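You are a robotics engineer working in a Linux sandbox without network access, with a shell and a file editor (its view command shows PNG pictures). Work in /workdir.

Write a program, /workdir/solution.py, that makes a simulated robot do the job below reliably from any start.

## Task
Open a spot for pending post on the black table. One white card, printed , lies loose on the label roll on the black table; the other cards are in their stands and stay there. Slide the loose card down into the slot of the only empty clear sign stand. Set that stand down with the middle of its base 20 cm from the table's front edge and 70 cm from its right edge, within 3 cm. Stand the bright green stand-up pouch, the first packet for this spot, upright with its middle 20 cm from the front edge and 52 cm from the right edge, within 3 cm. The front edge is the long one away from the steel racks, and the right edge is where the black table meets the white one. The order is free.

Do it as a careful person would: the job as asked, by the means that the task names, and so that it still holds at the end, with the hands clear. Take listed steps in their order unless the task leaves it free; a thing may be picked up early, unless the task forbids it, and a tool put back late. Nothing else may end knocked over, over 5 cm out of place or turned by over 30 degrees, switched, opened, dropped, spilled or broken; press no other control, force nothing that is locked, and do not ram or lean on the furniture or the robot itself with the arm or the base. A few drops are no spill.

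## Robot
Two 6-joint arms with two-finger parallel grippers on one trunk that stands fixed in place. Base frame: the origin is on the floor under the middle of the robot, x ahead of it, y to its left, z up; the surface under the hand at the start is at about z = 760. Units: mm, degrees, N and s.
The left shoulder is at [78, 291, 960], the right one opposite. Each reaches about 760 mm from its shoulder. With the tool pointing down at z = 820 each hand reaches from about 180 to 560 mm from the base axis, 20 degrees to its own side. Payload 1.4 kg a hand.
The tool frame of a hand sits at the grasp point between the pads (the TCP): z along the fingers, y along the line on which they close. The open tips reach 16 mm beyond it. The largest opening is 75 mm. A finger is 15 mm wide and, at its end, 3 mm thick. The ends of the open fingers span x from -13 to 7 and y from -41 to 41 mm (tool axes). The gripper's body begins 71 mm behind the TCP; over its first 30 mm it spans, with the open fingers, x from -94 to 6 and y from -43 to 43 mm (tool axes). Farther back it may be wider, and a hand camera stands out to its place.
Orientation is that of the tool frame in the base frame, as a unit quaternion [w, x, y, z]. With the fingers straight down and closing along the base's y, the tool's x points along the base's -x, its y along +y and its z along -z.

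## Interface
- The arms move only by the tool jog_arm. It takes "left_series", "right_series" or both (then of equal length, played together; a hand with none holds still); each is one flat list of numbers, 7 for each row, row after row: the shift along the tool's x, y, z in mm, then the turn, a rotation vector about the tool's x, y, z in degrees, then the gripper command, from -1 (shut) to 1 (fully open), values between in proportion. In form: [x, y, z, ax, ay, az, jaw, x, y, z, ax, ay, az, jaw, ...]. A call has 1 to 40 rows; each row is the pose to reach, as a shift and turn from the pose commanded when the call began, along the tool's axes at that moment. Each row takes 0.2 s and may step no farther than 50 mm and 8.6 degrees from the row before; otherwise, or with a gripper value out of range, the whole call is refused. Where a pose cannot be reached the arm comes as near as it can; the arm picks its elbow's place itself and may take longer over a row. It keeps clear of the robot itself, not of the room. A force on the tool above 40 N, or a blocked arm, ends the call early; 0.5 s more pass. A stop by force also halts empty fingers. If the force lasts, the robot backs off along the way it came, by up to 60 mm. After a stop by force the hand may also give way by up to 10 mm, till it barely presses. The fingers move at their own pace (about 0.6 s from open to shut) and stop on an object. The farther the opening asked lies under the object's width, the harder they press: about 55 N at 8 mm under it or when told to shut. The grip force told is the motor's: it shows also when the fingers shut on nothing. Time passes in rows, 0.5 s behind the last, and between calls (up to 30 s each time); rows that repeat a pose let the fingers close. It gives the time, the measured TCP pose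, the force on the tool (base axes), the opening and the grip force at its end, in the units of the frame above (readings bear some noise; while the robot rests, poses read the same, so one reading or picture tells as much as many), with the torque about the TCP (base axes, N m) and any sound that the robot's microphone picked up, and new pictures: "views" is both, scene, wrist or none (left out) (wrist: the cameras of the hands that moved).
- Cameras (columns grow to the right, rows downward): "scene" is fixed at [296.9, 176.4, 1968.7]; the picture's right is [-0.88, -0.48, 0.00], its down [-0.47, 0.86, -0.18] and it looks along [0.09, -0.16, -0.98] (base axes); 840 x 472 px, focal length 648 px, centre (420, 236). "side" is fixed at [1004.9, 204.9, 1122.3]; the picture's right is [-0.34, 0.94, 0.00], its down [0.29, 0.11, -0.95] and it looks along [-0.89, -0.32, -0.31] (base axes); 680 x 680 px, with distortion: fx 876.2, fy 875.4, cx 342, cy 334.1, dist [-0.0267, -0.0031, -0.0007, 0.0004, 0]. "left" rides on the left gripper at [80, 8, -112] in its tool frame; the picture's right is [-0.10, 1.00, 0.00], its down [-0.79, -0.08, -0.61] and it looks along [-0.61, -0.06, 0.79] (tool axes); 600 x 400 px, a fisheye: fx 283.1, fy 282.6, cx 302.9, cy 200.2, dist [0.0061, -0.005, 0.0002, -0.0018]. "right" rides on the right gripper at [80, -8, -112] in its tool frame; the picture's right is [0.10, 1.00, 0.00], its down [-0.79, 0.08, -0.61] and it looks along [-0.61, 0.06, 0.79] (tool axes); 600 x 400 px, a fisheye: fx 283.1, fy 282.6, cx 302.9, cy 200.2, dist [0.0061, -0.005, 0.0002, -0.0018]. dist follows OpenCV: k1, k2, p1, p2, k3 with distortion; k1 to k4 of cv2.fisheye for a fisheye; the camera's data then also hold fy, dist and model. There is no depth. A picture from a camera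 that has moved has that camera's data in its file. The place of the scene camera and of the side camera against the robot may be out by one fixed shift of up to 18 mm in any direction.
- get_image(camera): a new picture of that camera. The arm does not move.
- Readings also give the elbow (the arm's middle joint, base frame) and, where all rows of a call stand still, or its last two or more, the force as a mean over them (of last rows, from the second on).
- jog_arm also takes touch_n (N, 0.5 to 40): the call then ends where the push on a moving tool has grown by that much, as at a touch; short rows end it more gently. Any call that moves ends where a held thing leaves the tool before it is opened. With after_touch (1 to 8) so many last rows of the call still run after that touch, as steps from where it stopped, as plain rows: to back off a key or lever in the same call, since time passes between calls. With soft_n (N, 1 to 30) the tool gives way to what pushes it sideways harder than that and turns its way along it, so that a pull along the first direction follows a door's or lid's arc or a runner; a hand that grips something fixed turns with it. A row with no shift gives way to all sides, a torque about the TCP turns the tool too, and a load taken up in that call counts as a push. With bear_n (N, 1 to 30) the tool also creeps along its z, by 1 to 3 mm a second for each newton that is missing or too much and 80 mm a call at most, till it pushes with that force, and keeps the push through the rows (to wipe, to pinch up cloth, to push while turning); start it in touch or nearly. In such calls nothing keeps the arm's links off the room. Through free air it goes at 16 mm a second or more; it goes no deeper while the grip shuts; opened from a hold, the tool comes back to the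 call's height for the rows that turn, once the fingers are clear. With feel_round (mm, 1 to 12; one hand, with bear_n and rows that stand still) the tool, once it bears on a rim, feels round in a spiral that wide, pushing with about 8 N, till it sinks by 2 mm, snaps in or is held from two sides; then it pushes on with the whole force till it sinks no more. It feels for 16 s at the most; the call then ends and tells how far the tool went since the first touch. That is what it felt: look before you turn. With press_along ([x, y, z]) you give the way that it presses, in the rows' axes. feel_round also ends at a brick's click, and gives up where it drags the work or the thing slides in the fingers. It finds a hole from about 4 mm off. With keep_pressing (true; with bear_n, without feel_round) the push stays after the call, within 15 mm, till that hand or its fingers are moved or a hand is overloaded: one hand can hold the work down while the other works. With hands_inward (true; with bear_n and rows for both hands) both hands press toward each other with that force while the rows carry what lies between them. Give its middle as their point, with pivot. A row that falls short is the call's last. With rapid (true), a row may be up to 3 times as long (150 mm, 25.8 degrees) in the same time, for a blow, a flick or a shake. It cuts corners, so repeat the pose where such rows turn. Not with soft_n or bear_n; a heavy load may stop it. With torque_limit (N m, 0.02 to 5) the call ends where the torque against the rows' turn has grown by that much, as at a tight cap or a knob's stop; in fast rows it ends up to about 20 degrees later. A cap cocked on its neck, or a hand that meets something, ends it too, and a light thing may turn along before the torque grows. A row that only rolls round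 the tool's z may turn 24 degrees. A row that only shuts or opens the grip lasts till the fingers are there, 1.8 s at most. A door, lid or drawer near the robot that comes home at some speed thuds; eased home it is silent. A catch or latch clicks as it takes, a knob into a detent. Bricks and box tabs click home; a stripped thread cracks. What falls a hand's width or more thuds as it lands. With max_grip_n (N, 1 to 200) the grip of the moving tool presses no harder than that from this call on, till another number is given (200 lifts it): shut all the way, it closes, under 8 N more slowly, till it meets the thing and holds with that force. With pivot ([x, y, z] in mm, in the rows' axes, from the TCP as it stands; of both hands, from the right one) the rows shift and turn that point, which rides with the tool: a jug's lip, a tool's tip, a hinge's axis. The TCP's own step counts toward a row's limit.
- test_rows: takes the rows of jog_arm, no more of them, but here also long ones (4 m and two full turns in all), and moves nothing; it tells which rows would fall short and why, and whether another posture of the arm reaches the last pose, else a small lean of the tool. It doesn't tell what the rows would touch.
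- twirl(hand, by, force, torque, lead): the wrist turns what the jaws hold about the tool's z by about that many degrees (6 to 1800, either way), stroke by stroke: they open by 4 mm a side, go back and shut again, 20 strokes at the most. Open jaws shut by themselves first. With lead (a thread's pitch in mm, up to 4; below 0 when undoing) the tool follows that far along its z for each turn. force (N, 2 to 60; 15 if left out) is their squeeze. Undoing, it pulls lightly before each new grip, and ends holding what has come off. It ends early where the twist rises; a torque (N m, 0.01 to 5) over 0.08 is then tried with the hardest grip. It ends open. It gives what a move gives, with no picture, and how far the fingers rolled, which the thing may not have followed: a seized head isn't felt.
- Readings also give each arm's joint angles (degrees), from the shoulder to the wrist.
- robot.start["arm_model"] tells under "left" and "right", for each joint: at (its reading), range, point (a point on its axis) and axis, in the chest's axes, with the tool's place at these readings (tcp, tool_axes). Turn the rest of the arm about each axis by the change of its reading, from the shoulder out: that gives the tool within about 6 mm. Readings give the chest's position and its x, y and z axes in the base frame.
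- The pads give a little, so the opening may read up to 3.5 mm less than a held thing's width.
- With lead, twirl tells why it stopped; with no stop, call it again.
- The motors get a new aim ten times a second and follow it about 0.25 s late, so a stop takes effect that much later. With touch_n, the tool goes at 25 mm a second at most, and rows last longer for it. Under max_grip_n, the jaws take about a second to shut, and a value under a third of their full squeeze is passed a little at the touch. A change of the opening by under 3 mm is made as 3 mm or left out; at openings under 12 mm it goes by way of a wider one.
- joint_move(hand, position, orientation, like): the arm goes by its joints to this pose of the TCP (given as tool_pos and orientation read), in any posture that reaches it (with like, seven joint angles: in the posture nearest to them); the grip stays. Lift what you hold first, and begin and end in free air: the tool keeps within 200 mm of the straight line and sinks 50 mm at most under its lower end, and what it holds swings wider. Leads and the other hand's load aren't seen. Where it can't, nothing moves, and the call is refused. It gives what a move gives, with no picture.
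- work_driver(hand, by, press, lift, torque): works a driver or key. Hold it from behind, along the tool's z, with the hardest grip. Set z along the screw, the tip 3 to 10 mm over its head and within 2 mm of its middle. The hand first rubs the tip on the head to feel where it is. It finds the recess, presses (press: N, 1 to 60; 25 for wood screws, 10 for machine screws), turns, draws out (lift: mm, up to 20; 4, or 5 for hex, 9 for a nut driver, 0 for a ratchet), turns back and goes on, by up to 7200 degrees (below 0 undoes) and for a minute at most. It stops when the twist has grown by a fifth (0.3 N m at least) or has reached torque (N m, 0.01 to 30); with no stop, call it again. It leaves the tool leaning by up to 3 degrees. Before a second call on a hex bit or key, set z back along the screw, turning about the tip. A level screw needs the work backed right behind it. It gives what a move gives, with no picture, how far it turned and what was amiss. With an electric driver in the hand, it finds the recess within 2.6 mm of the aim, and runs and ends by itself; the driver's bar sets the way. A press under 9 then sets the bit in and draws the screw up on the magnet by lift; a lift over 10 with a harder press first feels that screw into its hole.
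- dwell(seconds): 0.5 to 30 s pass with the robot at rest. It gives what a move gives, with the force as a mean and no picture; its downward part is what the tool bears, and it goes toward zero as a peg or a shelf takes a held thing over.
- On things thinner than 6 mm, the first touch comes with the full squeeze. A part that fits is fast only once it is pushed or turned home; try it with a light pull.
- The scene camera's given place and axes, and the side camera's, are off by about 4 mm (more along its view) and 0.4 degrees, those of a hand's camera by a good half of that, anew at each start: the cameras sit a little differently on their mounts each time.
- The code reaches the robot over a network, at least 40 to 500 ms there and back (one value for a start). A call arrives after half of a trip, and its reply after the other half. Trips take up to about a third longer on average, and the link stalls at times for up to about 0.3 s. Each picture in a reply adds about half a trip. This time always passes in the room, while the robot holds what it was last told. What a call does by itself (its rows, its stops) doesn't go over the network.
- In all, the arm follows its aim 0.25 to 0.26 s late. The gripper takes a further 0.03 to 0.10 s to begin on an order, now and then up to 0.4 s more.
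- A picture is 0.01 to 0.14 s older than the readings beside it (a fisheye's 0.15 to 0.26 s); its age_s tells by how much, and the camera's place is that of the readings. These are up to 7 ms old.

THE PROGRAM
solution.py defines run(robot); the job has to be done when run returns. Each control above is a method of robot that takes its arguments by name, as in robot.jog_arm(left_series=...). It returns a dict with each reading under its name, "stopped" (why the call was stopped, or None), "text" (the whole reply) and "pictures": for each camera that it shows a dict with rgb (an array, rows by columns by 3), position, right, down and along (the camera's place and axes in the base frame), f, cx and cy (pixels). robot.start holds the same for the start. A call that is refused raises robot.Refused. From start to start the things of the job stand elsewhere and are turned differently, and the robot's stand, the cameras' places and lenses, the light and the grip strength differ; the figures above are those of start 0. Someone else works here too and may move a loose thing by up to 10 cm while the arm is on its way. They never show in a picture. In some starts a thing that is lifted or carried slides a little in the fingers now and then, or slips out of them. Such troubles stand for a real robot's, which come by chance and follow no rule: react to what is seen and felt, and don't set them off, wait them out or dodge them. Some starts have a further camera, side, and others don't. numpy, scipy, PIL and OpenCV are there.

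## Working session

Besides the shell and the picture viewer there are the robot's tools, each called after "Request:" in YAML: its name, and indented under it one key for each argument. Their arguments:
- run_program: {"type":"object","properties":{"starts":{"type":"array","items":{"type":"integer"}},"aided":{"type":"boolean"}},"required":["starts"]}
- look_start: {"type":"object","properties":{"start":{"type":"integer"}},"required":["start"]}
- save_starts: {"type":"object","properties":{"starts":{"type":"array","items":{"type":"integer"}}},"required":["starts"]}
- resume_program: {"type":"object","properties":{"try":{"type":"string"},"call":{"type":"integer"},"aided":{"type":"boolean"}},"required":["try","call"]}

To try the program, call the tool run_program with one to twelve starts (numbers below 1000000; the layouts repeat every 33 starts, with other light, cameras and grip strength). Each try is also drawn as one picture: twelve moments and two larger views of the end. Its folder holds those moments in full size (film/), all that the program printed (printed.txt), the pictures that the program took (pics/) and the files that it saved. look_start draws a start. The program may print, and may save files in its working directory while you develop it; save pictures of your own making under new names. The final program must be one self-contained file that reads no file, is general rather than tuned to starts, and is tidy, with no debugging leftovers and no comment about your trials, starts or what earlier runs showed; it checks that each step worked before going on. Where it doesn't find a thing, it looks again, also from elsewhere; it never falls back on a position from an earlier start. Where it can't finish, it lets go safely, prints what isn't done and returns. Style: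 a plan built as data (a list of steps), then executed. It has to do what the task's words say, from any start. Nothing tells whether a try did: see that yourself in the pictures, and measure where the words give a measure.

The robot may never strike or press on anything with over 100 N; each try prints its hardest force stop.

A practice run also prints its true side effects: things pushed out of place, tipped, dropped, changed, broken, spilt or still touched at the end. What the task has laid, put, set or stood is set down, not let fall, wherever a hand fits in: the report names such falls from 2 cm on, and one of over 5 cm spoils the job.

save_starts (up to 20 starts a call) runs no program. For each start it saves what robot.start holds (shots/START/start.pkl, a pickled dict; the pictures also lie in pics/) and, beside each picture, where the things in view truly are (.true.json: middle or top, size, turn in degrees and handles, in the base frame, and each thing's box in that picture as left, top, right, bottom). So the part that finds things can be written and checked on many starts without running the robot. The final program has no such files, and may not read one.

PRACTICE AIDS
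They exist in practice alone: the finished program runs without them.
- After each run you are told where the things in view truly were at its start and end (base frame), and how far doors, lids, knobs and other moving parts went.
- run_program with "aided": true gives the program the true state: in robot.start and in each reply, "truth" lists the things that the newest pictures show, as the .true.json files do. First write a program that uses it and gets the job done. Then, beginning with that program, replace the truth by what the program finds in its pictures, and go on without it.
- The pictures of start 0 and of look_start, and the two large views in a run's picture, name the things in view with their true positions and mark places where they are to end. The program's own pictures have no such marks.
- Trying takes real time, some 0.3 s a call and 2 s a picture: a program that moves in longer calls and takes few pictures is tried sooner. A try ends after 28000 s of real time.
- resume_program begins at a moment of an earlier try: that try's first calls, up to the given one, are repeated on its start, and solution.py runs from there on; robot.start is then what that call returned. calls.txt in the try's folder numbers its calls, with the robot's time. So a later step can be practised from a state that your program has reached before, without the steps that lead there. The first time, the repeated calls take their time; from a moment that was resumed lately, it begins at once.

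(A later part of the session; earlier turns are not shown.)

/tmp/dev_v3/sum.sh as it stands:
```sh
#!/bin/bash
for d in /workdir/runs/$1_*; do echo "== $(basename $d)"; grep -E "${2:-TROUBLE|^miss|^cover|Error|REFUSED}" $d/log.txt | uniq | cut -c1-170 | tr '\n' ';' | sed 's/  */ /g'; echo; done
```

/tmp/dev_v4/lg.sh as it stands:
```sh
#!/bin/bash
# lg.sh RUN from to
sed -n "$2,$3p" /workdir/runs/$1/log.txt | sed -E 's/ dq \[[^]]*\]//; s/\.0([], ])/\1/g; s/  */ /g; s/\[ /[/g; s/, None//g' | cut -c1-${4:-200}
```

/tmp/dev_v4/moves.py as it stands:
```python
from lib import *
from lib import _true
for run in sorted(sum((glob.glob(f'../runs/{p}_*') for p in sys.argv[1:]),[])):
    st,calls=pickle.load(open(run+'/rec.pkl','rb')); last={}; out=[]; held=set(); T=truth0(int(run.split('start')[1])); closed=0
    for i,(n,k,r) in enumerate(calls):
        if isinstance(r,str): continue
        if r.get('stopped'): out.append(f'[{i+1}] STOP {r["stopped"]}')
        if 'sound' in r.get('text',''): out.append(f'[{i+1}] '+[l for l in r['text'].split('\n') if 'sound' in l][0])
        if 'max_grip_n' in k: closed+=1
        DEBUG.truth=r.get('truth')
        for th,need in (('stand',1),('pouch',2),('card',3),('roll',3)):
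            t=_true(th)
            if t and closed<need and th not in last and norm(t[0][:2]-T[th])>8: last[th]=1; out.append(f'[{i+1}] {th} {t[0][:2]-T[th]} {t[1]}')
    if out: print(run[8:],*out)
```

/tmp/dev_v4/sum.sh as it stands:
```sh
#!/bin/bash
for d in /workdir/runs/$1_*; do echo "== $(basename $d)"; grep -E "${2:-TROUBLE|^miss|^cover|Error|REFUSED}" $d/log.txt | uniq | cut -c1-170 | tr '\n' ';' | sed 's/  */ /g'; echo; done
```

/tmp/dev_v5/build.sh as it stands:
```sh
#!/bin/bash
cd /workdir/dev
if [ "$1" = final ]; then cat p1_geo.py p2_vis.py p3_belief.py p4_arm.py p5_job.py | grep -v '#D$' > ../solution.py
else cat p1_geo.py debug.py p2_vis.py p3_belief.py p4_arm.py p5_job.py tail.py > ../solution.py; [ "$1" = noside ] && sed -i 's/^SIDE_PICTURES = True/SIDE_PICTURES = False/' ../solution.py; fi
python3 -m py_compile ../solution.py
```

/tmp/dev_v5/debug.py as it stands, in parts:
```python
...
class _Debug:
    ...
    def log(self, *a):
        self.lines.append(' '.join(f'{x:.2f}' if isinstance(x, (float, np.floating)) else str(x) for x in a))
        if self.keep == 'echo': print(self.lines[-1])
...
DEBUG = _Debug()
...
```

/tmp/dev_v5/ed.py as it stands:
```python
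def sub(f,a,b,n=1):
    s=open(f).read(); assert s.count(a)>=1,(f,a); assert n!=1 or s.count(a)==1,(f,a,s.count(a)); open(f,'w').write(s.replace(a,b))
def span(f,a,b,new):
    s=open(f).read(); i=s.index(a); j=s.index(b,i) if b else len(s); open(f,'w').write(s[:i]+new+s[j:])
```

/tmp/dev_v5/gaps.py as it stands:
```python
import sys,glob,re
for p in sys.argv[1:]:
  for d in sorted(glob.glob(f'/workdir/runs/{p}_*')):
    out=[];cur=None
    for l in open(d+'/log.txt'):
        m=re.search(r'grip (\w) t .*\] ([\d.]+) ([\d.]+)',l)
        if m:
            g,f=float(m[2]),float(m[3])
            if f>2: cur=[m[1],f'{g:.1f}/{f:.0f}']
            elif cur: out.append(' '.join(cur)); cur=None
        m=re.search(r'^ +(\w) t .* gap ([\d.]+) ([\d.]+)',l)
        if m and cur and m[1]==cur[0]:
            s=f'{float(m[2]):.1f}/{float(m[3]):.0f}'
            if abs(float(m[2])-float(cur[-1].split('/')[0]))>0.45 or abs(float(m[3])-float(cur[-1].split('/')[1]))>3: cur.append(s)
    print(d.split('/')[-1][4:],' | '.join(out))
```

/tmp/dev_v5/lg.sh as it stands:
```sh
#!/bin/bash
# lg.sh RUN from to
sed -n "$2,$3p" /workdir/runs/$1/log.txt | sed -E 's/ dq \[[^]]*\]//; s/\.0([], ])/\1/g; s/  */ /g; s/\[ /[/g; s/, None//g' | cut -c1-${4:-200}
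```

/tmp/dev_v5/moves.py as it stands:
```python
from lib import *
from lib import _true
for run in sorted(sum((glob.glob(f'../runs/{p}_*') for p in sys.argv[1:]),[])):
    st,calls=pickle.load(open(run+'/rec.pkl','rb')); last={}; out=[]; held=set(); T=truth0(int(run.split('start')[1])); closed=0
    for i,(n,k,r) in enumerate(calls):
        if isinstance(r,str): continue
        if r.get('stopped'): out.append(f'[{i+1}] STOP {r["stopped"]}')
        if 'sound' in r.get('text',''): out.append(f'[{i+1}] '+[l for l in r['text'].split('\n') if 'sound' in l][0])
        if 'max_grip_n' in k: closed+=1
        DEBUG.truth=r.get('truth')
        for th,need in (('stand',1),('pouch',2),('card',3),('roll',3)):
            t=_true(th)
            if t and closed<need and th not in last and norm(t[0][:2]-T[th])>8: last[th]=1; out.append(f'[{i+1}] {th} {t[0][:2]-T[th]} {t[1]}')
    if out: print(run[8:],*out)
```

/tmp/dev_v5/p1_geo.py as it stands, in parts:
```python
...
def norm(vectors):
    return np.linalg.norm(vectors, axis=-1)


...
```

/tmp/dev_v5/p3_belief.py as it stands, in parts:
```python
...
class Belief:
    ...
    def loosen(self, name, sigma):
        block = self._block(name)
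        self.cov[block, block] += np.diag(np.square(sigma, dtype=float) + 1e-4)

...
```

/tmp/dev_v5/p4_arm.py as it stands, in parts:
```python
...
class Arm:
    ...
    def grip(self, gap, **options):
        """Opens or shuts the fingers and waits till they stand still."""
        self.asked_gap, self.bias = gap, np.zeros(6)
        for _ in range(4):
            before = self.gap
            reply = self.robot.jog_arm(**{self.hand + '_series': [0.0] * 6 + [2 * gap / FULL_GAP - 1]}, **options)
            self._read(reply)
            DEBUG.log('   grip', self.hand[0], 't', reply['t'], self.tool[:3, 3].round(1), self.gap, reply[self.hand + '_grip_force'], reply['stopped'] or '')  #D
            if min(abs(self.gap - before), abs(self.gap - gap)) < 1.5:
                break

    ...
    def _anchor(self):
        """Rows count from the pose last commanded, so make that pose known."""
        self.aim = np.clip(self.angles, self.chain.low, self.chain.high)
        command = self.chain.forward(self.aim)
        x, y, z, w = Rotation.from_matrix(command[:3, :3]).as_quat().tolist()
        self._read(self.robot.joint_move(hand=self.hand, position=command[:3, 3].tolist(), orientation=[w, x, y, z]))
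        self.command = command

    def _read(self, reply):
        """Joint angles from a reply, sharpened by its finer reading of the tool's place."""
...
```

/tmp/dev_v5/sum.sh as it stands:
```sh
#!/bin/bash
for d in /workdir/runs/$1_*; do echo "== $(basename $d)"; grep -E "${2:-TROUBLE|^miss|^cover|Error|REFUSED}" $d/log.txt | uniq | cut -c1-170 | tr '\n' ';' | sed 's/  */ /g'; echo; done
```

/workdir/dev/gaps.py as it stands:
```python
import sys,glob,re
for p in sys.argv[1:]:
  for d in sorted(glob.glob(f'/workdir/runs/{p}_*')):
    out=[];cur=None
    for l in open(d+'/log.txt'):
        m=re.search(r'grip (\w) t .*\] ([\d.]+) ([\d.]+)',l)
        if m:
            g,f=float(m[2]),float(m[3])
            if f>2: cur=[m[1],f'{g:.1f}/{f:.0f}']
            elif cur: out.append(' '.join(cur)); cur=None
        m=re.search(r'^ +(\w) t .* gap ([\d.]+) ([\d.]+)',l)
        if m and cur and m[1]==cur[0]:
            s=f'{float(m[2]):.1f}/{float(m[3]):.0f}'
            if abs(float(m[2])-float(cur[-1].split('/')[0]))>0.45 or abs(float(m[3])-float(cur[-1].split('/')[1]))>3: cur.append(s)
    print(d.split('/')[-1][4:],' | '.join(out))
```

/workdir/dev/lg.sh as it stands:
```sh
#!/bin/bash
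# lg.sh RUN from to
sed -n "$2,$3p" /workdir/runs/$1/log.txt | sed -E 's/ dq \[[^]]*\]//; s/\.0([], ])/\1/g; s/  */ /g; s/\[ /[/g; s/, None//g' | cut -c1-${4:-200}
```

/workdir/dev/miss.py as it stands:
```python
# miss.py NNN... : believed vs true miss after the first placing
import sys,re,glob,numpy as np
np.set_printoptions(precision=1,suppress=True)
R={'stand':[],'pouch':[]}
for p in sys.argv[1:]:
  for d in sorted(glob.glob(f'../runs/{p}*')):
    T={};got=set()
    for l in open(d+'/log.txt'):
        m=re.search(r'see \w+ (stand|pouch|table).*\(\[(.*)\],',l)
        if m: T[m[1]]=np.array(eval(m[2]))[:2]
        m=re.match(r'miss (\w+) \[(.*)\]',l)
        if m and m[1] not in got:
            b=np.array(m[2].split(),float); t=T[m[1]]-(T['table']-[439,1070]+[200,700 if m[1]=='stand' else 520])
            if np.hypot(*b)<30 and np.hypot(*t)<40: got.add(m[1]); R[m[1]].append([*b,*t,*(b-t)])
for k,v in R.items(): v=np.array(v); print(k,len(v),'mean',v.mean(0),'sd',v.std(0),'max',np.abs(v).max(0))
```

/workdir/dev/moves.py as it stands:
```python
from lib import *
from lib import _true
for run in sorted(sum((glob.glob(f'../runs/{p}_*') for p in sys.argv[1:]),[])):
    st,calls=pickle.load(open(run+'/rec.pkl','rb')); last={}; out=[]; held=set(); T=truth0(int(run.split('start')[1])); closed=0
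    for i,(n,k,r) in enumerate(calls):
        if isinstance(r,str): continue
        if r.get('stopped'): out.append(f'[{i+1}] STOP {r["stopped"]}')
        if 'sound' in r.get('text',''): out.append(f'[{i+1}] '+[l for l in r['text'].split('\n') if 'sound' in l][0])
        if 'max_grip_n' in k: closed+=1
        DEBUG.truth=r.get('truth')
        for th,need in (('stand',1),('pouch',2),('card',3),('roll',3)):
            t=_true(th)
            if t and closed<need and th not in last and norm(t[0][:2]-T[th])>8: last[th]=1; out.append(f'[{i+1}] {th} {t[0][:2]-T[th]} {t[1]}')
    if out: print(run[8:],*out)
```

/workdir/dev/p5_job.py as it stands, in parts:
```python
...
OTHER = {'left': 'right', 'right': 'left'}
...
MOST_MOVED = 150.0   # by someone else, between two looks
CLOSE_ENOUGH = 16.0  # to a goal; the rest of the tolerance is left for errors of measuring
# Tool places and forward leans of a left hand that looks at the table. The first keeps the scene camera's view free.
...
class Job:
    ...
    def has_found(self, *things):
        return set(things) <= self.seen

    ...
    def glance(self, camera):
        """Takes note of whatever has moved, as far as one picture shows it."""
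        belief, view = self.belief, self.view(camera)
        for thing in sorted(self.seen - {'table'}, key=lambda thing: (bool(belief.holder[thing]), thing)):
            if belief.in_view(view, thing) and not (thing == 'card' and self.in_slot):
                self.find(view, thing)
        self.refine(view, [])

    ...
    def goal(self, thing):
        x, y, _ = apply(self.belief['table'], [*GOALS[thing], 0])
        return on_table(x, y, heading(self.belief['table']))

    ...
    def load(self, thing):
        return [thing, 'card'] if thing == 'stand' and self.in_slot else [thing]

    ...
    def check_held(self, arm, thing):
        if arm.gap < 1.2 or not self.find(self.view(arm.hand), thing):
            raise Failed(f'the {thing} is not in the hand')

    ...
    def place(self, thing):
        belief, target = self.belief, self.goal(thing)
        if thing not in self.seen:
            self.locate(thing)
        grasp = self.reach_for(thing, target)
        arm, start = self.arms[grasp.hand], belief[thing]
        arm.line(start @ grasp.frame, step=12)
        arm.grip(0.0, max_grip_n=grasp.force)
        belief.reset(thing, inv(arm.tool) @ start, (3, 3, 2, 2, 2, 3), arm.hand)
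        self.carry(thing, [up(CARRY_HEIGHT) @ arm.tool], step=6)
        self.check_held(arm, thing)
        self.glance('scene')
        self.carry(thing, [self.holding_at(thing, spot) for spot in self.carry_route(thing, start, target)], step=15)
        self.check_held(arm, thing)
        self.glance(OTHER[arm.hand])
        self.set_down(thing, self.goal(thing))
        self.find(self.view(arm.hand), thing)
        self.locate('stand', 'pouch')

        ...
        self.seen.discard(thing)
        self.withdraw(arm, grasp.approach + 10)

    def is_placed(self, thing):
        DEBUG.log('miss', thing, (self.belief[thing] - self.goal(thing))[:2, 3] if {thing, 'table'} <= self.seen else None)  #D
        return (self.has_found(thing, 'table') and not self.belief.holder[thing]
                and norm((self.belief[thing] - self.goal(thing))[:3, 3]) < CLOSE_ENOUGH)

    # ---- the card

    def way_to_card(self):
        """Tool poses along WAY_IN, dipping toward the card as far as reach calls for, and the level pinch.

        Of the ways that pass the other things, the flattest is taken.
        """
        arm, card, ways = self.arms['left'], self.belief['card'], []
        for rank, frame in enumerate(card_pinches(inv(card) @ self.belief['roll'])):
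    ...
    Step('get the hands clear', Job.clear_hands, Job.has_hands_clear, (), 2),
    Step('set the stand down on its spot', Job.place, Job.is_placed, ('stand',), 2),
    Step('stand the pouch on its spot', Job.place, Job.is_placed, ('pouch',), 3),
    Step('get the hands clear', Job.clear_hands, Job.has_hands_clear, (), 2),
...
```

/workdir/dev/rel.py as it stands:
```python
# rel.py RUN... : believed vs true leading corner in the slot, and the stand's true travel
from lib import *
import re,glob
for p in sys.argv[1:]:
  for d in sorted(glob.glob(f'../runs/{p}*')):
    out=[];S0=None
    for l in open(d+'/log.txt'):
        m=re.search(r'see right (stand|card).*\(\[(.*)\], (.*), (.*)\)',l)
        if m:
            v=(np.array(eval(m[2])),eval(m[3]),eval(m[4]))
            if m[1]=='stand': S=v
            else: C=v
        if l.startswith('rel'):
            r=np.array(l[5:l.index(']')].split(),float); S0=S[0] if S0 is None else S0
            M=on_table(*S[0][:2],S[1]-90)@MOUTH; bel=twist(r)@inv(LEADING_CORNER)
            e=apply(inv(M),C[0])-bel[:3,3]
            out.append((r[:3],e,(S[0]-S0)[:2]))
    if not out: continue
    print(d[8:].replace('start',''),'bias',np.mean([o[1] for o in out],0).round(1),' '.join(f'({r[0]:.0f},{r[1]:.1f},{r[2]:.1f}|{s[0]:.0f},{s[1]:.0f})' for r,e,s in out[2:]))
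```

View /tmp/m.png

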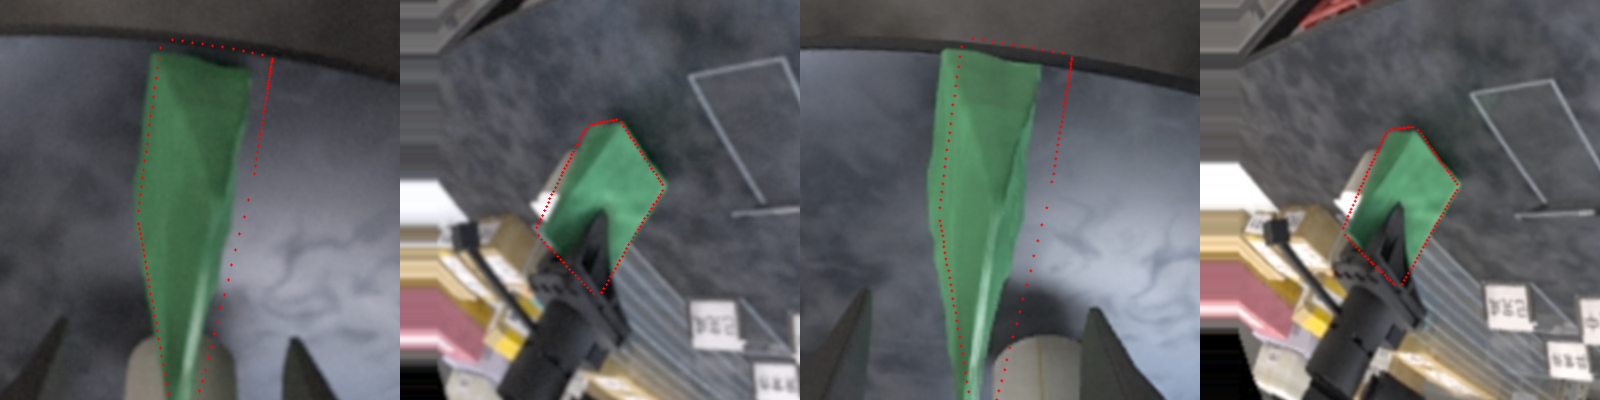

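```bash
cd /workdir/dev; python3 - <<'EOF'
from ed import *
f='p5_job.py'
sub(f,"""        self.check_held(arm, thing)
        self.glance(OTHER[arm.hand])
""","""        self.check_held(arm, thing)
        if thing == 'pouch':
            belief.loosen(thing, (8, 3, 0, 0, 0, 0))  # the hand's own camera sees only one end of it
        self.glance(OTHER[arm.hand])
""")
span(f,"    def is_placed(self, thing):","    # ---- the card",'''    def is_placed(self, thing, within=WELL_PLACED):
        DEBUG.log('miss', thing, (self.belief[thing] - self.goal(thing))[:2, 3] if {thing, 'table'} <= self.seen else None)  #D
        return (self.has_found(thing, 'table') and not self.belief.holder[thing]
                and norm((self.belief[thing] - self.goal(thing))[:3, 3]) < within)

    def is_still_placed(self, thing):
        return self.is_placed(thing, STILL_PLACED)

''')
span(f,"CLOSE_ENOUGH = 16.0","\n","WELL_PLACED, STILL_PLACED = 15.0, 19.0  # from a goal; the rest of the tolerance is left for errors of measuring")
sub(f,"Job.is_placed, ('stand',), 2)","Job.is_still_placed, ('stand',), 2)")
sub(f,"Job.is_placed, ('pouch',), 3)","Job.is_still_placed, ('pouch',), 3)")
f='p4_arm.py'
sub(f,"""            if min(abs(self.gap - before)""","""            if reply['stopped'] or 'out of reach' in reply['text']:
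                self.aim, self.command = self.angles, None
            if min(abs(self.gap - before)""")
sub(f,"""        self._read(self.robot.joint_move(hand=self.hand, position=command[:3, 3].tolist(), orientation=[w, x, y, z]))
""","""        self._read(self.robot.joint_move(hand=self.hand, position=command[:3, 3].tolist(), orientation=[w, x, y, z],
                                         like=np.insert(self.aim, 2, 0).tolist()))
""")
EOF
./build.sh noside; python3 ksim.py 0 1; python3 - <<'EOF'
import pickle,glob
st=pickle.load(open('/workdir/shots/0/start.pkl','rb')); print(st['arm_model']['right']['range'])
for d in sorted(glob.glob('/workdir/runs/01[3-6]_*')):
    st,calls=pickle.load(open(d+'/rec.pkl','rb'))
    for i,(n,k,r) in enumerate(calls):
        if n=='jog_arm' and 'out of reach' in r['text']: print(d[14:],i+1,[l for l in r['text'].split('\n') if 'reach' in l][0][60:])
EOF
```

```text
[[-148.0, 173.0], [-88.0, 118.0], [0.0, 0.0], [2.0, 175.0], [-88.0, 88.0], [2.0, 178.0], [-118.0, 118.0]]
014_start707 60 ow 1 (row 1: the arm can't take that pose from this posture; short by 0.0 mm and 3.0 degrees)
014_start707 75 ow 3 (row 3: joint 4 at its end (1 is at the shoulder); short by 8.0 mm and 0.0 degrees)
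015_start505 136 w 2 (row 2: the arm would meet the other arm; short by 22.0 mm and 4.0 degrees)
015_start707 56 ow 1 (row 1: the arm can't take that pose from this posture; short by 0.0 mm and 3.0 degrees)
016_start1010 55 ow 1 (row 1: the arm can't take that pose from this posture; short by 0.0 mm and 3.0 degrees)
```

Request:
run_program:
  starts: [1013,1014,1015,1016,1017,1018,1019,1020,1021,1022,1023,1024]
  aided: true

```text
start 1013: the program ran to its end; ended at 152 s after 91 calls; force stops 0; side effects: none; picture: runs/017_start1013/film.png
truly, at the start (base frame, mm): status card middle [510.0, -120.0, 828.0], turned 90.0 degrees; pending sign stand slot top [563.0, 36.0, 767.0], turned 90.0 degrees; pending sign stand middle [481.0, 36.0, 786.0], turned 90.0 degrees; black table middle [729.0, 530.0, 380.0], turned -90.0 degrees; green stand-up pouch middle [424.0, -206.0, 830.0], turned -90.0 degrees; label roll middle [500.0, -120.0, 793.0], turned -90.0 degrees; small kraft pending parcel middle [605.0, -440.0, 795.0], turned -88.0 degrees
truly, at the end (base frame, mm): status card middle [553.0, 158.0, 793.0], turned 90.0 degrees; pending sign stand slot top [575.0, 158.0, 767.0], turned 90.0 degrees; pending sign stand middle [492.0, 158.0, 786.0], turned 90.0 degrees; black table middle [729.0, 530.0, 380.0], turned -90.0 degrees; green stand-up pouch middle [486.0, -23.0, 828.0]; small kraft pending parcel middle [605.0, -440.0, 795.0], turned -88.0 degrees
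Done.

start 1014: the program ran to its end; ended at 151 s after 95 calls; force stops 0; side effects: none; picture: runs/017_start1014/film.png
truly, at the start (base frame, mm): status card middle [510.0, -120.0, 828.0], turned 90.0 degrees; pending sign stand slot top [458.0, 20.0, 767.0], turned 90.0 degrees; pending sign stand middle [376.0, 20.0, 786.0], turned 90.0 degrees; black table middle [729.0, 530.0, 380.0], turned -90.0 degrees; green stand-up pouch middle [362.0, -212.0, 830.0], turned -90.0 degrees; label roll middle [500.0, -120.0, 793.0], turned -90.0 degrees
truly, at the end (base frame, mm): status card middle [551.0, 159.0, 793.0], turned 90.0 degrees; pending sign stand slot top [572.0, 159.0, 767.0], turned 90.0 degrees; pending sign stand middle [490.0, 159.0, 786.0], turned 90.0 degrees; black table middle [729.0, 530.0, 380.0], turned -90.0 degrees; green stand-up pouch middle [485.0, -22.0, 828.0]
Done.

start 1015: the program ran to its end; ended at 147 s after 94 calls; force stops 0; side effects: none; picture: runs/017_start1015/film.png
truly, at the start (base frame, mm): status card middle [560.0, -170.0, 828.0], turned 90.0 degrees; pending sign stand slot top [572.0, 3.0, 767.0], turned 90.0 degrees; pending sign stand middle [490.0, 3.0, 786.0], turned 90.0 degrees; black table middle [779.0, 480.0, 380.0], turned -90.0 degrees; green stand-up pouch middle [438.0, -205.0, 830.0], turned -90.0 degrees; label roll middle [550.0, -170.0, 793.0], turned -90.0 degrees
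truly, at the end (base frame, mm): status card middle [602.0, 99.0, 793.0], turned 89.0 degrees; pending sign stand slot top [623.0, 99.0, 767.0], turned 89.0 degrees; pending sign stand middle [541.0, 100.0, 786.0], turned 89.0 degrees; black table middle [779.0, 480.0, 380.0], turned -90.0 degrees; green stand-up pouch middle [532.0, -79.0, 828.0]
Done.

start 1016: the program ran to its end; ended at 151 s after 98 calls; force stops 0; side effects: none; picture: runs/017_start1016/film.png
truly, at the start (base frame, mm): status card middle [460.0, -120.0, 828.0], turned 90.0 degrees; pending sign stand slot top [426.0, 31.0, 767.0], turned 90.0 degrees; pending sign stand middle [344.0, 31.0, 786.0], turned 90.0 degrees; black table middle [679.0, 530.0, 380.0], turned -90.0 degrees; green stand-up pouch middle [295.0, -218.0, 830.0], turned -90.0 degrees; label roll middle [450.0, -120.0, 793.0], turned -90.0 degrees; small kraft pending parcel middle [555.0, -440.0, 795.0], turned -88.0 degrees
truly, at the end (base frame, mm): status card middle [503.0, 157.0, 793.0], turned 90.0 degrees; pending sign stand slot top [524.0, 156.0, 767.0], turned 90.0 degrees; pending sign stand middle [442.0, 156.0, 786.0], turned 90.0 degrees; black table middle [679.0, 530.0, 380.0], turned -90.0 degrees; green stand-up pouch middle [436.0, -30.0, 828.0]; small kraft pending parcel middle [555.0, -440.0, 795.0], turned -88.0 degrees; label roll middle [450.0, -120.0, 793.0], turned -90.0 degrees
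Done.

start 1017: the program ran to its end; ended at 126 s after 91 calls; force stops 0; side effects: none; picture: runs/017_start1017/film.png
truly, at the start (base frame, mm): status card middle [560.0, -120.0, 828.0], turned 90.0 degrees; pending sign stand slot top [510.0, 54.0, 767.0], turned 90.0 degrees; pending sign stand middle [428.0, 54.0, 786.0], turned 90.0 degrees; black table middle [779.0, 530.0, 380.0], turned -90.0 degrees; green stand-up pouch middle [404.0, -156.0, 830.0], turned -90.0 degrees; label roll middle [550.0, -120.0, 793.0], turned -90.0 degrees
truly, at the end (base frame, mm): status card middle [598.0, 156.0, 793.0], turned 90.0 degrees; pending sign stand slot top [619.0, 156.0, 767.0], turned 90.0 degrees; pending sign stand middle [537.0, 156.0, 786.0], turned 90.0 degrees; black table middle [779.0, 530.0, 380.0], turned -90.0 degrees; green stand-up pouch middle [531.0, -18.0, 828.0]
Done.

start 1018: the program ran to its end; ended at 133 s after 91 calls; force stops 0; side effects: none; picture: runs/017_start1018/film.png
truly, at the start (base frame, mm): status card middle [510.0, -120.0, 828.0], turned 90.0 degrees; pending sign stand slot top [533.0, 54.0, 767.0], turned 90.0 degrees; pending sign stand middle [451.0, 54.0, 786.0], turned 90.0 degrees; black table middle [729.0, 530.0, 380.0], turned -90.0 degrees; green stand-up pouch middle [397.0, -180.0, 830.0], turned -90.0 degrees; label roll middle [500.0, -120.0, 793.0], turned -90.0 degrees; small kraft pending parcel middle [605.0, -440.0, 795.0], turned -88.0 degrees
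truly, at the end (base frame, mm): status card middle [554.0, 156.0, 793.0], turned 90.0 degrees; pending sign stand slot top [575.0, 155.0, 767.0], turned 90.0 degrees; pending sign stand middle [493.0, 155.0, 786.0], turned 90.0 degrees; black table middle [729.0, 530.0, 380.0], turned -90.0 degrees; green stand-up pouch middle [485.0, -27.0, 828.0]
Done.

start 1019: the program ran to its end; ended at 149 s after 91 calls; force stops 0; side effects: none; picture: runs/017_start1019/film.png
truly, at the start (base frame, mm): status card middle [510.0, -120.0, 828.0], turned 90.0 degrees; pending sign stand slot top [528.0, 54.0, 767.0], turned 90.0 degrees; pending sign stand middle [446.0, 54.0, 786.0], turned 90.0 degrees; black table middle [729.0, 530.0, 380.0], turned -90.0 degrees; green stand-up pouch middle [397.0, -200.0, 830.0], turned -90.0 degrees; label roll middle [500.0, -120.0, 793.0], turned -90.0 degrees; small kraft pending parcel middle [605.0, -440.0, 795.0], turned -88.0 degrees
truly, at the end (base frame, mm): status card middle [558.0, 151.0, 793.0], turned 89.0 degrees; pending sign stand slot top [579.0, 150.0, 767.0], turned 89.0 degrees; pending sign stand middle [497.0, 151.0, 786.0], turned 89.0 degrees; black table middle [729.0, 530.0, 380.0], turned -90.0 degrees; green stand-up pouch middle [478.0, -21.0, 828.0]; small kraft pending parcel middle [605.0, -440.0, 795.0], turned -88.0 degrees
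Done.

start 1020: the program ran to its end; ended at 168 s after 116 calls; force stops 0; side effects: none; picture: runs/017_start1020/film.png
truly, at the start (base frame, mm): status card middle [510.0, -120.0, 828.0], turned 90.0 degrees; pending sign stand slot top [497.0, 54.0, 767.0], turned 90.0 degrees; pending sign stand middle [415.0, 54.0, 786.0], turned 90.0 degrees; black table middle [729.0, 530.0, 380.0], turned -90.0 degrees; green stand-up pouch middle [397.0, -217.0, 830.0], turned -90.0 degrees; label roll middle [500.0, -120.0, 793.0], turned -90.0 degrees
truly, at the end (base frame, mm): status card middle [559.0, 163.0, 793.0], turned 89.0 degrees; pending sign stand slot top [581.0, 162.0, 767.0], turned 89.0 degrees; pending sign stand middle [499.0, 163.0, 786.0], turned 89.0 degrees; black table middle [729.0, 530.0, 380.0], turned -90.0 degrees; green stand-up pouch middle [486.0, -32.0, 828.0]; small kraft pending parcel middle [605.0, -440.0, 795.0], turned -88.0 degrees
Done.

start 1021: the program ran to its end; ended at 173 s after 106 calls; force stops 0; side effects: none; picture: runs/017_start1021/film.png
truly, at the start (base frame, mm): status card middle [510.0, -170.0, 828.0], turned 90.0 degrees; pending sign stand slot top [487.0, -12.0, 767.0], turned 90.0 degrees; pending sign stand middle [405.0, -12.0, 786.0], turned 90.0 degrees; black table middle [729.0, 480.0, 380.0], turned -90.0 degrees; green stand-up pouch middle [391.0, -192.0, 830.0], turned -90.0 degrees; label roll middle [500.0, -170.0, 793.0], turned -90.0 degrees; small kraft pending parcel middle [605.0, -490.0, 795.0], turned -88.0 degrees
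truly, at the end (base frame, mm): status card middle [558.0, 109.0, 793.0], turned 90.0 degrees; pending sign stand slot top [580.0, 109.0, 767.0], turned 90.0 degrees; pending sign stand middle [497.0, 109.0, 786.0], turned 90.0 degrees; black table middle [729.0, 480.0, 380.0], turned -90.0 degrees; green stand-up pouch middle [486.0, -74.0, 828.0]; small kraft pending parcel middle [605.0, -490.0, 795.0], turned -88.0 degrees
Trouble: the pouch slid in the fingers
Done.

start 1022: the program ran to its end; ended at 136 s after 94 calls; force stops 0; side effects: none; picture: runs/017_start1022/film.png
truly, at the start (base frame, mm): status card middle [560.0, -70.0, 828.0], turned 90.0 degrees; pending sign stand slot top [553.0, 109.0, 767.0], turned 90.0 degrees; pending sign stand middle [471.0, 109.0, 786.0], turned 90.0 degrees; black table middle [779.0, 580.0, 380.0], turned -90.0 degrees; green stand-up pouch middle [436.0, -158.0, 830.0], turned -90.0 degrees; label roll middle [550.0, -70.0, 793.0], turned -90.0 degrees; small kraft pending parcel middle [655.0, -390.0, 795.0], turned -88.0 degrees
truly, at the end (base frame, mm): status card middle [607.0, 210.0, 793.0], turned 89.0 degrees; pending sign stand slot top [628.0, 209.0, 767.0], turned 89.0 degrees; pending sign stand middle [546.0, 211.0, 786.0], turned 89.0 degrees; black table middle [779.0, 580.0, 380.0], turned -90.0 degrees; green stand-up pouch middle [526.0, 31.0, 828.0]
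Done.

start 1023: the program ran to its end; ended at 141 s after 90 calls; force stops 0; side effects: none; picture: runs/017_start1023/film.png
truly, at the start (base frame, mm): status card middle [510.0, -120.0, 828.0], turned 90.0 degrees; pending sign stand slot top [495.0, 58.0, 767.0], turned 90.0 degrees; pending sign stand middle [413.0, 58.0, 786.0], turned 90.0 degrees; black table middle [729.0, 530.0, 380.0], turned -90.0 degrees; green stand-up pouch middle [391.0, -104.0, 830.0], turned -90.0 degrees; label roll middle [500.0, -120.0, 793.0], turned -90.0 degrees; small kraft pending parcel middle [605.0, -440.0, 795.0], turned -88.0 degrees
truly, at the end (base frame, mm): status card middle [554.0, 158.0, 793.0], turned 90.0 degrees; pending sign stand slot top [576.0, 158.0, 767.0], turned 90.0 degrees; pending sign stand middle [493.0, 158.0, 786.0], turned 90.0 degrees; black table middle [729.0, 530.0, 380.0], turned -90.0 degrees; green stand-up pouch middle [482.0, -12.0, 828.0]; small kraft pending parcel middle [605.0, -440.0, 795.0], turned -88.0 degrees
Done.

start 1024: the program ran to its end; ended at 131 s after 90 calls; force stops 0; side effects: none; picture: runs/017_start1024/film.png
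truly, at the start (base frame, mm): status card middle [460.0, -120.0, 828.0], turned 90.0 degrees; pending sign stand slot top [476.0, 53.0, 767.0], turned 90.0 degrees; pending sign stand middle [394.0, 53.0, 786.0], turned 90.0 degrees; black table middle [679.0, 530.0, 380.0], turned -90.0 degrees; green stand-up pouch middle [336.0, -105.0, 830.0], turned -90.0 degrees; label roll middle [450.0, -120.0, 793.0], turned -90.0 degrees; small kraft pending parcel middle [555.0, -440.0, 795.0], turned -88.0 degrees; dented exception parcel middle [592.0, -615.0, 791.0], turned -95.0 degrees
truly, at the end (base frame, mm): status card middle [503.0, 151.0, 793.0], turned 89.0 degrees; pending sign stand slot top [524.0, 152.0, 767.0], turned 89.0 degrees; pending sign stand middle [442.0, 153.0, 786.0], turned 89.0 degrees; black table middle [679.0, 530.0, 380.0], turned -90.0 degrees; green stand-up pouch middle [438.0, -24.0, 828.0]; small kraft pending parcel middle [555.0, -440.0, 795.0], turned -88.0 degrees
Done.
```

```bash
cd /workdir/dev; ./sum.sh 017 "TROUBLE|Error|REFUSED" | grep -B1 "TROUBLE\|REF"; python3 gaps.py 017; python3 miss.py 017
```

```text
== 017_start1021
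TROUBLE the pouch slid in the fingers @ place carry;
start1013 l 2.3/56 | r 9.9/10 | l 0.0/53
start1014 l 2.3/51 | r 12.2/8 | l 0.4/48
start1015 l 2.3/53 | r 12.2/8 | l 0.3/49
start1016 l 2.5/54 | r 11.5/8 | l 0.0/50
start1017 l 2.5/55 | r 11.6/8 | l 0.2/52
start1018 l 2.4/51 | r 11.6/8 | l 0.2/48
start1019 l 2.4/60 | r 12.6/8 | l 0.1/56
start1020 l 2.3/53 | l 2.3/53 | r 12.7/8 11.1/10 | l 0.0/49
start1021 l 2.6/52 | r 12.6/8 8.9/9 | r 11.5/8 | l 0.4/48
start1022 l 2.4/53 | r 9.4/8 | l 0.2/49
start1023 l 2.4/55 | r 9.9/8 7.4/10 | l 0.1/52
start1024 l 2.4/52 | r 12.4/9 | l 0.2/48
stand 12 mean [ 2.3 -0.1  3.5 -4.2 -1.2  4.2] sd [4.  5.9 3.9 5.1 0.5 2.5] max [13.3 18.8 14.  11.   1.8  8.8]
pouch 12 mean [-5.5 -0.4 -6.6 -3.4  1.1  3. ] sd [3.  3.9 3.5 5.4 1.4 3.4] max [13.7  7.1 14.  12.   3.4  7.2]
```

```bash
cd /workdir/dev; ./lg.sh 017_start1020 26 78 140 | grep -v "^\[\|card\|roll\|pouch"; n=$(grep -n "TROUBLE" ../runs/017_start1021/log.txt | cut -d: -f1); ./lg.sh 017_start1021 $((n-7)) $((n+12)) 140 | grep -v "^\[\|card\|roll\|stand"; python3 moves.py 016 017
```

```text
see scene stand 0.94 n3.6 [461.2 106.5 760. ] 1.00 ([473, 128, 786], 92, 0)
see left stand 0.89 n3 [461.5 106.4 760. ] 1.17 ([476, 132, 786], 92, 0)
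 l t 19.60 n 3 at [470.1 112. 852.6] err [0.1 2. -3.8] F [4.1, -3.8, -0.6] gap 36.40 0.10 
see left stand 0.95 n3.7 [463.8 108.6 760. ] 0.67 ([476, 132, 786], 92, 0)
 l t 21.70 n 2 at [484.3 112.1 841.3] err [-1. 0.7 -0.2] F [-4, 2, 1.8] gap 36.40 0.10 
see left stand 0.91 n1.3 [464.3 109.3 760. ] 0.73 ([476, 132, 786], 92, 0)
 l t 23.70 n 5 at [517.4 112.8 800.7] err [-0. -0.3 0.7] F [-3.8, 1.6, 2.4] gap 36.40 0.10 
 grip l t 24.80 [519.2 111.6 800.8] 2.30 53.00 
 grip l t 25.60 [519.2 111.6 800.8] 2.30 53.00 
 l t 27.30 n 5 at [515.4 113.5 818.8] err [-3.8 1.9 -8.1] F [0, 0.7, -2.3] gap 2.30 52.80 
see left stand 1.00 n1.6 [464.3 113. 778.3] -0.02 ([477, 135, 804], 91, 2)
route 18.00 [[464, 109, 1], [495, 153, -0]]
 l t 29.50 n 3 at [526.9 131.9 822.4] err [-3.8 -0.2 -4.9] F [0.2, -0.5, 0.2] gap 2.30 52.80 
 l t 30.50 n 2 at [544.8 153.2 826.5] err [-1.5 -0.2 -0.8] F [-4.8, 1.8, 0.7] gap 2.30 53.10 
see left stand 1.00 n0.3 [493.8 152.5 785.4] -0.35 ([503, 175, 813], 91, 1)
see right stand 1.00 n2.8 [497.3 153.6 790.1] 0.04 ([503, 175, 813], 91, 1)
 l t 33.40 n 7 at [545.4 147.8 802.3] err [2.3 -0.5 6.5] F [-1.5, 1.5, 3.5] gap 2.30 53.20 
 grip l t 34.60 [545.4 147.8 802.4] 36.40 0.00 
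 l t 36.70 n 7 at [505.9 146.1 844.1] err [0.9 -1.1 -0.7] F [4.6, -2.2, -1.6] gap 36.40 0.00 
see left stand 1.00 n1.5 [494.6 148.5 760. ] -0.51 ([504, 170, 786], 90, 0)
 l t 41.10 n 17 at [224.4 439.7 1030.4] err [-0.9 -0.3 0.3] F [2.7, 0.4, 1] gap 15.30 0.00 
see scene stand 1.00 n1.3 [507.3 168.5 760. ] 0.14 ([504, 170, 786], 90, 0)
see scene table 1.00 n0.4 [291.4 -549.5 760. ] -0.22 ([729, 530, 380], -90, 0)
miss stand [13.29 18.8 ]
 l t 46.00 n 17 at [514.4 170.6 855.1] err [-1.6 -1. -1.5] F [0.7, 0.7, 2.7] gap 36.40 0.00 
see right pouch 1.00 n1 [386.7 -190.3 760. ] 0.65 ([391, -192, 830], -90, 0)
 r t 52.60 n 7 at [384.1 -189.6 849.7] err [-0.2 0.7 -0.5] F [0.5, 0.8, 2.4] gap 58.10 0.10 
 grip r t 56.80 [382.3 -191. 846.6] 12.60 7.70 
 grip r t 57.80 [382.3 -191. 846.6] 12.60 8.10 
 r t 59.90 n 4 at [377.6 -192.7 867.9] err [-4.7 -1.7 -4.7] F [-0.2, 0.6, -3.1] gap 8.90 9.20 
see left pouch 0.99 n2.1 [374. -194.1 762.9] 1.80 ([385, -196, 833])
TROUBLE the pouch slid in the fingers @ place carry
 r t 61.80 n 3 at [372.2 -193.6 859.9] err [-0.9 0. -1.3] F [4.9, 0.1, -1.5] gap 8.90 8.90 
 grip r t 63.00 [372.8 -192.4 861. ] 58.10 0.10 
 r t 65.60 n 9 at [356.6 -194.2 947.4] err [-1. -0.1 -0.4] F [0, 0.3, -2.3] gap 58.10 0.10 
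 r t 68.80 n 12 at [224.2 -439. 1030.5] err [-0.8 1. 0.5] F [-0.5, 1.5, -3] gap 16.30 0.10 
see scene pouch 1.00 n0.6 [370.1 -194.4 760. ] 1.83 ([376, -196, 828])
see scene table 1.00 n0.5 [288.1 -587.1 760. ] 0.33 ([729, 480, 380], -90, 0)
miss pouch [-115.03 -128.46]
 r t 72.60 n 11 at [351.6 -194.8 944.4] err [1.1 0.2 -2.3] F [2.7, 0.3, 1.8] gap 57.40 0.10 
016_start1003 [9] stand [64. 24.] 90.0
016_start1006 [9] stand [59. 71.] 90.0
016_start1007 [9] stand [95. 23.] 90.0
016_start1011 [9] stand [ 8. 29.] 89.0
017_start1015 [9] stand [-32. -50.] 89.0
017_start1016 [9] stand [-16. -57.] 89.0
017_start1020 [9] stand [37. 47.] 91.0
```

```bash
cd /workdir/dev; for d in ../runs/01[67]_*; do echo -n "$(basename $d | cut -c10-) "; awk '/STEP set the stand/{p=1} p&&/grip/{exit} p&&/^see/ && /stand/ {printf "%s %s %s; ", substr($2,1,1), $4, $5}' $d/log.txt; echo -n " | ";  awk '/STEP stand the pouch/{p=1} p&&/grip/{exit} p&&/^see/ && /pouch/ {printf "%s %s %s; ", substr($2,1,1), $4, $5}' $d/log.txt; echo -n " | ";  awk '/STEP bring/{p=1} p&&/grip/{exit} p&&/^see/ && /card/ {printf "%s %s %s; ", substr($2,1,1), $4, $5}' $d/log.txt; echo; done; ./lg.sh 017_start1020 1 27 130 | grep "^\[\|stand\| t "
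```

```text
1001 l 1.00 n1.9; l 1.00 n1.6;  | s 1.00 n1.3; r 1.00 n1.8; r 1.00 n1.1;  | s 1.00 n0.2; l 0.95 n1.7; 
1002 s 0.83 n0.5; l 0.98 n2.8; l 1.00 n1.1;  | r 0.96 n1.7; r 0.96 n1.4;  | s 1.00 n0.1; l 0.94 n2.3; 
1003 s 0.94 n3.5; l 0.93 n2.3; s 0.95 n0.4; l 1.00 n0.9; l 0.99 n0.8;  | s 0.86 n0.7; r 0.93 n1.6; r 0.96 n1.4;  | s 1.00 n0.1; l 1.00 n2.4; 
1004 s 0.98 n0.5; l 0.98 n2.2; l 0.97 n1.8;  | r 0.95 n2.9; r 0.96 n1.3;  | s 1.00 n0.1; l 0.96 n1.8; 
1005 l 1.00 n1.5; l 1.00 n0.9;  | r 0.92 n1.7; r 0.93 n0.7;  | s 1.00 n0.2; l 1.00 n1.6; 
1006 l 0.73 n0.5; l 0.75 n0.6; l 1.00 n2.5; l 1.00 n0.6;  | s 0.97 n1.0; r 1.00 n1.5; r 1.00 n1.2;  | s 1.00 n0.6; l 0.92 n2.0; 
1007 l 0.63 n1.3; l 0.61 n0.6; s 0.96 n4.3; l 1.00 n4.7; l 1.00 n1.1;  | s 0.98 n0.7; r 0.95 n2.7; r 0.92 n1.8;  | s 1.00 n0.6; l 1.00 n2.5; 
1008 s 0.98 n0.3; l 0.93 n1.5; l 0.95 n0.6;  | s 1.00 n0.8; r 1.00 n1.4; r 1.00 n0.9;  | s 0.87 n0.2; l 0.95 n1.5; 
1009 l 1.00 n2.0; l 1.00 n1.5;  | r 1.00 n1.4; r 1.00 n0.7;  | s 1.00 n0.2; l 1.00 n3.2; 
1010 s 0.85 n0.3; l 1.00 n1.2; l 1.00 n1.2;  | s 0.90 n0.9; r 0.90 n1.0; r 0.92 n0.7;  | s 1.00 n0.7; l 1.00 n1.6; 
1011 s 0.98 n1.8; l 1.00 n2.1; s 1.00 n1.5; l 1.00 n1.7; l 0.99 n0.8;  | s 1.00 n0.7; r 1.00 n1.1; r 1.00 n0.7;  | s 1.00 n0.3; l 0.99 n1.8; 
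1012 s 0.87 n0.4; l 1.00 n2.2; l 1.00 n1.0;  | s 0.90 n1.2; r 0.98 n2.9; r 0.88 n1.1;  | s 1.00 n1.0; l 1.00 n1.4; 
1013 s 0.86 n0.3; l 1.00 n1.5; l 1.00 n1.5;  | s 0.97 n1.0; r 0.99 n3.5; r 0.96 n1.3;  | s 1.00 n0.8; l 1.00 n2.4; 
1014 s 0.87 n0.5; l 1.00 n1.1; l 1.00 n0.7;  | s 0.99 n0.6; r 0.90 n1.3; r 0.87 n1.0;  | s 1.00 n0.3; l 0.96 n1.7; 
1015 l 0.95 n1.2; l 1.00 n1.9; l 1.00 n1.6;  | s 0.97 n1.8; r 1.00 n2.2; r 1.00 n1.0;  | s 1.00 n0.1; l 1.00 n1.6; 
1016 l 0.97 n2.9; l 0.99 n1.1; l 1.00 n1.1;  | s 0.95 n0.6; r 1.00 n1.7; r 1.00 n1.3;  | s 0.79 n0.2; l 1.00 n2.7; 
1017 s 0.95 n0.3; l 0.97 n1.7; l 0.95 n0.9;  | s 0.93 n1.3; r 0.87 n1.8; r 0.85 n1.3;  | s 1.00 n0.3; l 1.00 n1.5; 
1018 s 0.97 n0.3; l 1.00 n0.9; l 1.00 n0.7;  | s 0.83 n1.2; r 0.93 n1.6; r 0.93 n1.2;  | s 1.00 n0.4; l 1.00 n2.5; 
1019 s 0.69 n0.4; l 1.00 n3.2; l 1.00 n1.1;  | s 0.77 n2.0; r 0.95 n1.7; r 0.96 n1.4;  | s 1.00 n0.4; l 1.00 n1.4; 
1020 s 0.94 n3.6; l 0.89 n3.0; l 0.95 n3.7; l 0.91 n1.3;  | s 0.83 n0.4; r 0.96 n1.2; r 0.90 n0.7;  | s 1.00 n0.2; l 0.69 n1.7; l 0.70 n1.4; 
1021 l 0.97 n1.8; l 0.94 n0.9;  | s 1.00 n0.6; r 1.00 n1.6; r 1.00 n1.0;  | s 1.00 n0.5; l 0.96 n1.9; 
1022 s 0.98 n0.3; l 1.00 n2.1; l 1.00 n1.0;  | s 1.00 n1.2; r 0.95 n1.4; r 0.98 n1.5;  | s 1.00 n0.2; l 1.00 n1.7; 
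1023 s 0.89 n0.2; l 1.00 n0.7; l 1.00 n0.5;  | s 0.92 n0.9; r 0.97 n1.1; r 0.99 n0.9;  | s 1.00 n0.6; l 1.00 n2.1; 
1024 s 0.98 n0.5; l 1.00 n1.0; l 1.00 n1.9;  | s 0.90 n0.7; r 1.00 n2.3; r 1.00 n1.1;  | s 0.99 n0.7; l 1.00 n2.1; 
STEP find the card, the stand and the pouch
 l t 4.30 n 14 at [224.9 439.1 1031.4] err [-0.1 -0.9 1.4] F [1.7, 1.6, 2.1] gap 15.30 0.00 
 r t 8.30 n 12 at [223.5 -439.7 1031. ] err [-1.5 0.3 1. ] F [3.3, -3, 5.3] gap 14.60 0.00 
[5] scene
see scene stand 0.97 n1.2 [415.5 47.5 760. ] -0.65 ([415, 54, 786], 90, 0)
[6] right
[7] scene
[8] left
see left stand 1.00 n2.7 [417.9 51.5 760. ] -0.35 ([415, 54, 786], 90, 0)
STEP set the stand down on its spot
miss stand [-78.38 -102.21]
 l t 17.10 n 20 at [424.7 53.9 855.2] err [-1. 0.3 -1.5] F [-0.9, 0.6, 2.7] gap 36.40 0.10 
[10] scene
see scene stand 0.94 n3.6 [461.2 106.5 760. ] 1.00 ([473, 128, 786], 92, 0)
```

```bash
cd /workdir/dev; for r in 016_start1006 016_start1007 017_start1016; do echo == $r; awk '/STEP set the stand/{p=1} p&&/grip/{exit} p&&(/stand/||/ t /)' ../runs/$r/log.txt | sed -E 's/ dq \[[^]]*\]//; s/\.0([], ])/\1/g; s/  */ /g; s/ F .*//'| tail -n +3; done; echo;  awk '/STEP bring/{p=1} p&&/grip/{exit} p&&(/card|roll/||/ t /||/^\[/)' ../runs/017_start1020/log.txt | sed -E 's/ dq \[[^]]*\]//; s/\.0([], ])/\1/g; s/  */ /g; s/ F .*//'
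```

```text
== 016_start1006
 l t 19.50 n 23 at [409.2 -5.7 856.2] err [ 0.4 -0.9 -0.4]
see left stand 0.73 n0.5 [422. 96. 760.] 90.95 ([452, 67, 786], 90, 0)
 l t 26.10 n 15 at [400.2 104.2 854.1] err [-0. -1.6 -0.6]
see left stand 0.75 n0.6 [456.5 67.5 760. ] 1.28 ([452, 67, 786], 90, 0)
 l t 32.60 n 15 at [464.6 71.8 852.7] err [-0.5 1.2 -4. ]
see left stand 1.00 n2.5 [458.4 65.1 760. ] 0.89 ([452, 67, 786], 90, 0)
 l t 35.50 n 2 at [478.6 68.8 842.2] err [-0.7 0.9 1.3]
see left stand 1.00 n0.6 [458.9 64.9 760. ] 0.83 ([452, 67, 786], 90, 0)
 l t 38.10 n 5 at [510.1 68.7 799. ] err [-1.7 -0.1 -0.7]
== 016_start1007
 l t 13.90 n 21 at [539.7 86.7 856.7] err [ 0.3 -1.2 0.1]
see left stand 0.63 n1.3 [607.3 143.1 760. ] 90.59 ([620, 113, 786], 90, 0)
 l t 19.10 n 14 at [567.8 156. 849.6] err [-0.3 -1.2 0.8]
see left stand 0.61 n0.6 [650.7 107.5 760. ] 0.44 ([620, 113, 786], 90, 0)
 l t 25.30 n 20 at [659.4 129. 852.6] err [-1.2 -0.2 -2. ]
see scene stand 0.96 n4.3 [629.9 106.7 760. ] -0.06 ([620, 113, 786], 90, 0)
see left stand 1.00 n4.7 [632. 107.6 760. ] 0.23 ([620, 113, 786], 90, 0)
 l t 27.10 n 1 at [652.4 126.5 829.9] err [ -2. 2.5 -10.8]
see left stand 1.00 n1.1 [632. 107.4 760. ] 0.29 ([620, 113, 786], 90, 0)
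 l t 28.90 n 5 at [685.6 111.3 802.5] err [0.6 0.7 2. ]
== 017_start1016
 l t 17.70 n 23 at [345.7 29.8 855.4] err [-0.8 1.5 -1.2]
see left stand 0.97 n2.9 [328. -26.8 760. ] -1.47 ([328, -27, 786], 88, 0)
 l t 20.00 n 2 at [334.9 -22.2 855.3] err [-1.7 1.9 -1.3]
see left stand 0.99 n1.1 [327.6 -27.7 760. ] -1.61 ([328, -27, 786], 88, 0)
 l t 22.20 n 2 at [348.4 -23.9 838.6] err [ 0.1 1.7 -2.2]
see left stand 1.00 n1.1 [327.5 -28. 760. ] -1.68 ([328, -27, 786], 88, 0)
 l t 24.30 n 5 at [379.8 -26. 798.9] err [-0.3 0.6 -0.6]

STEP bring the card to the stand
[80] scene
see scene card 1.00 n0.2 [ 512.6 -120.3 827.5] -0.10 ([510, -120, 828], 90, 0)
see scene roll 0.78 n0.1 [ 504.9 -126.7 760. ] 0.00 
 l t 112.80 n 33 at [ 446. -113.1 918.6] err [-2.3 0.6 -4. ]
[82] left
see left card 0.69 n1.7 [ 494. -129. 827.5] 3.61 ([510, -120, 828], 90, 0)
see left roll 0.83 n5.8 [ 504.9 -126.5 760. ] 0.00 ([500, -120, 793], -90, 0)
 l t 115.20 n 1 at [ 428.9 -126.9 922.1] err [-0.3 0.5 -0.5]
[84] left
see left card 0.70 n1.4 [ 494.1 -128.1 827.5] 2.56 ([510, -120, 828], 90, 0)
see left roll 0.32 n3.4 [ 504.9 -126.4 760. ] 0.00 ([500, -120, 793], -90, 0)
 l t 120.10 n 13 at [432.5 -92.3 827. ] err [-0.1 -1.4 -0.6]
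 l t 121.90 n 6 at [453.2 -91.2 826.6] err [-0.5 1.9 -0.9]
 l t 123.20 n 3 at [454.1 -93.1 828. ] err [ 0.4 -0. 0.5]
```

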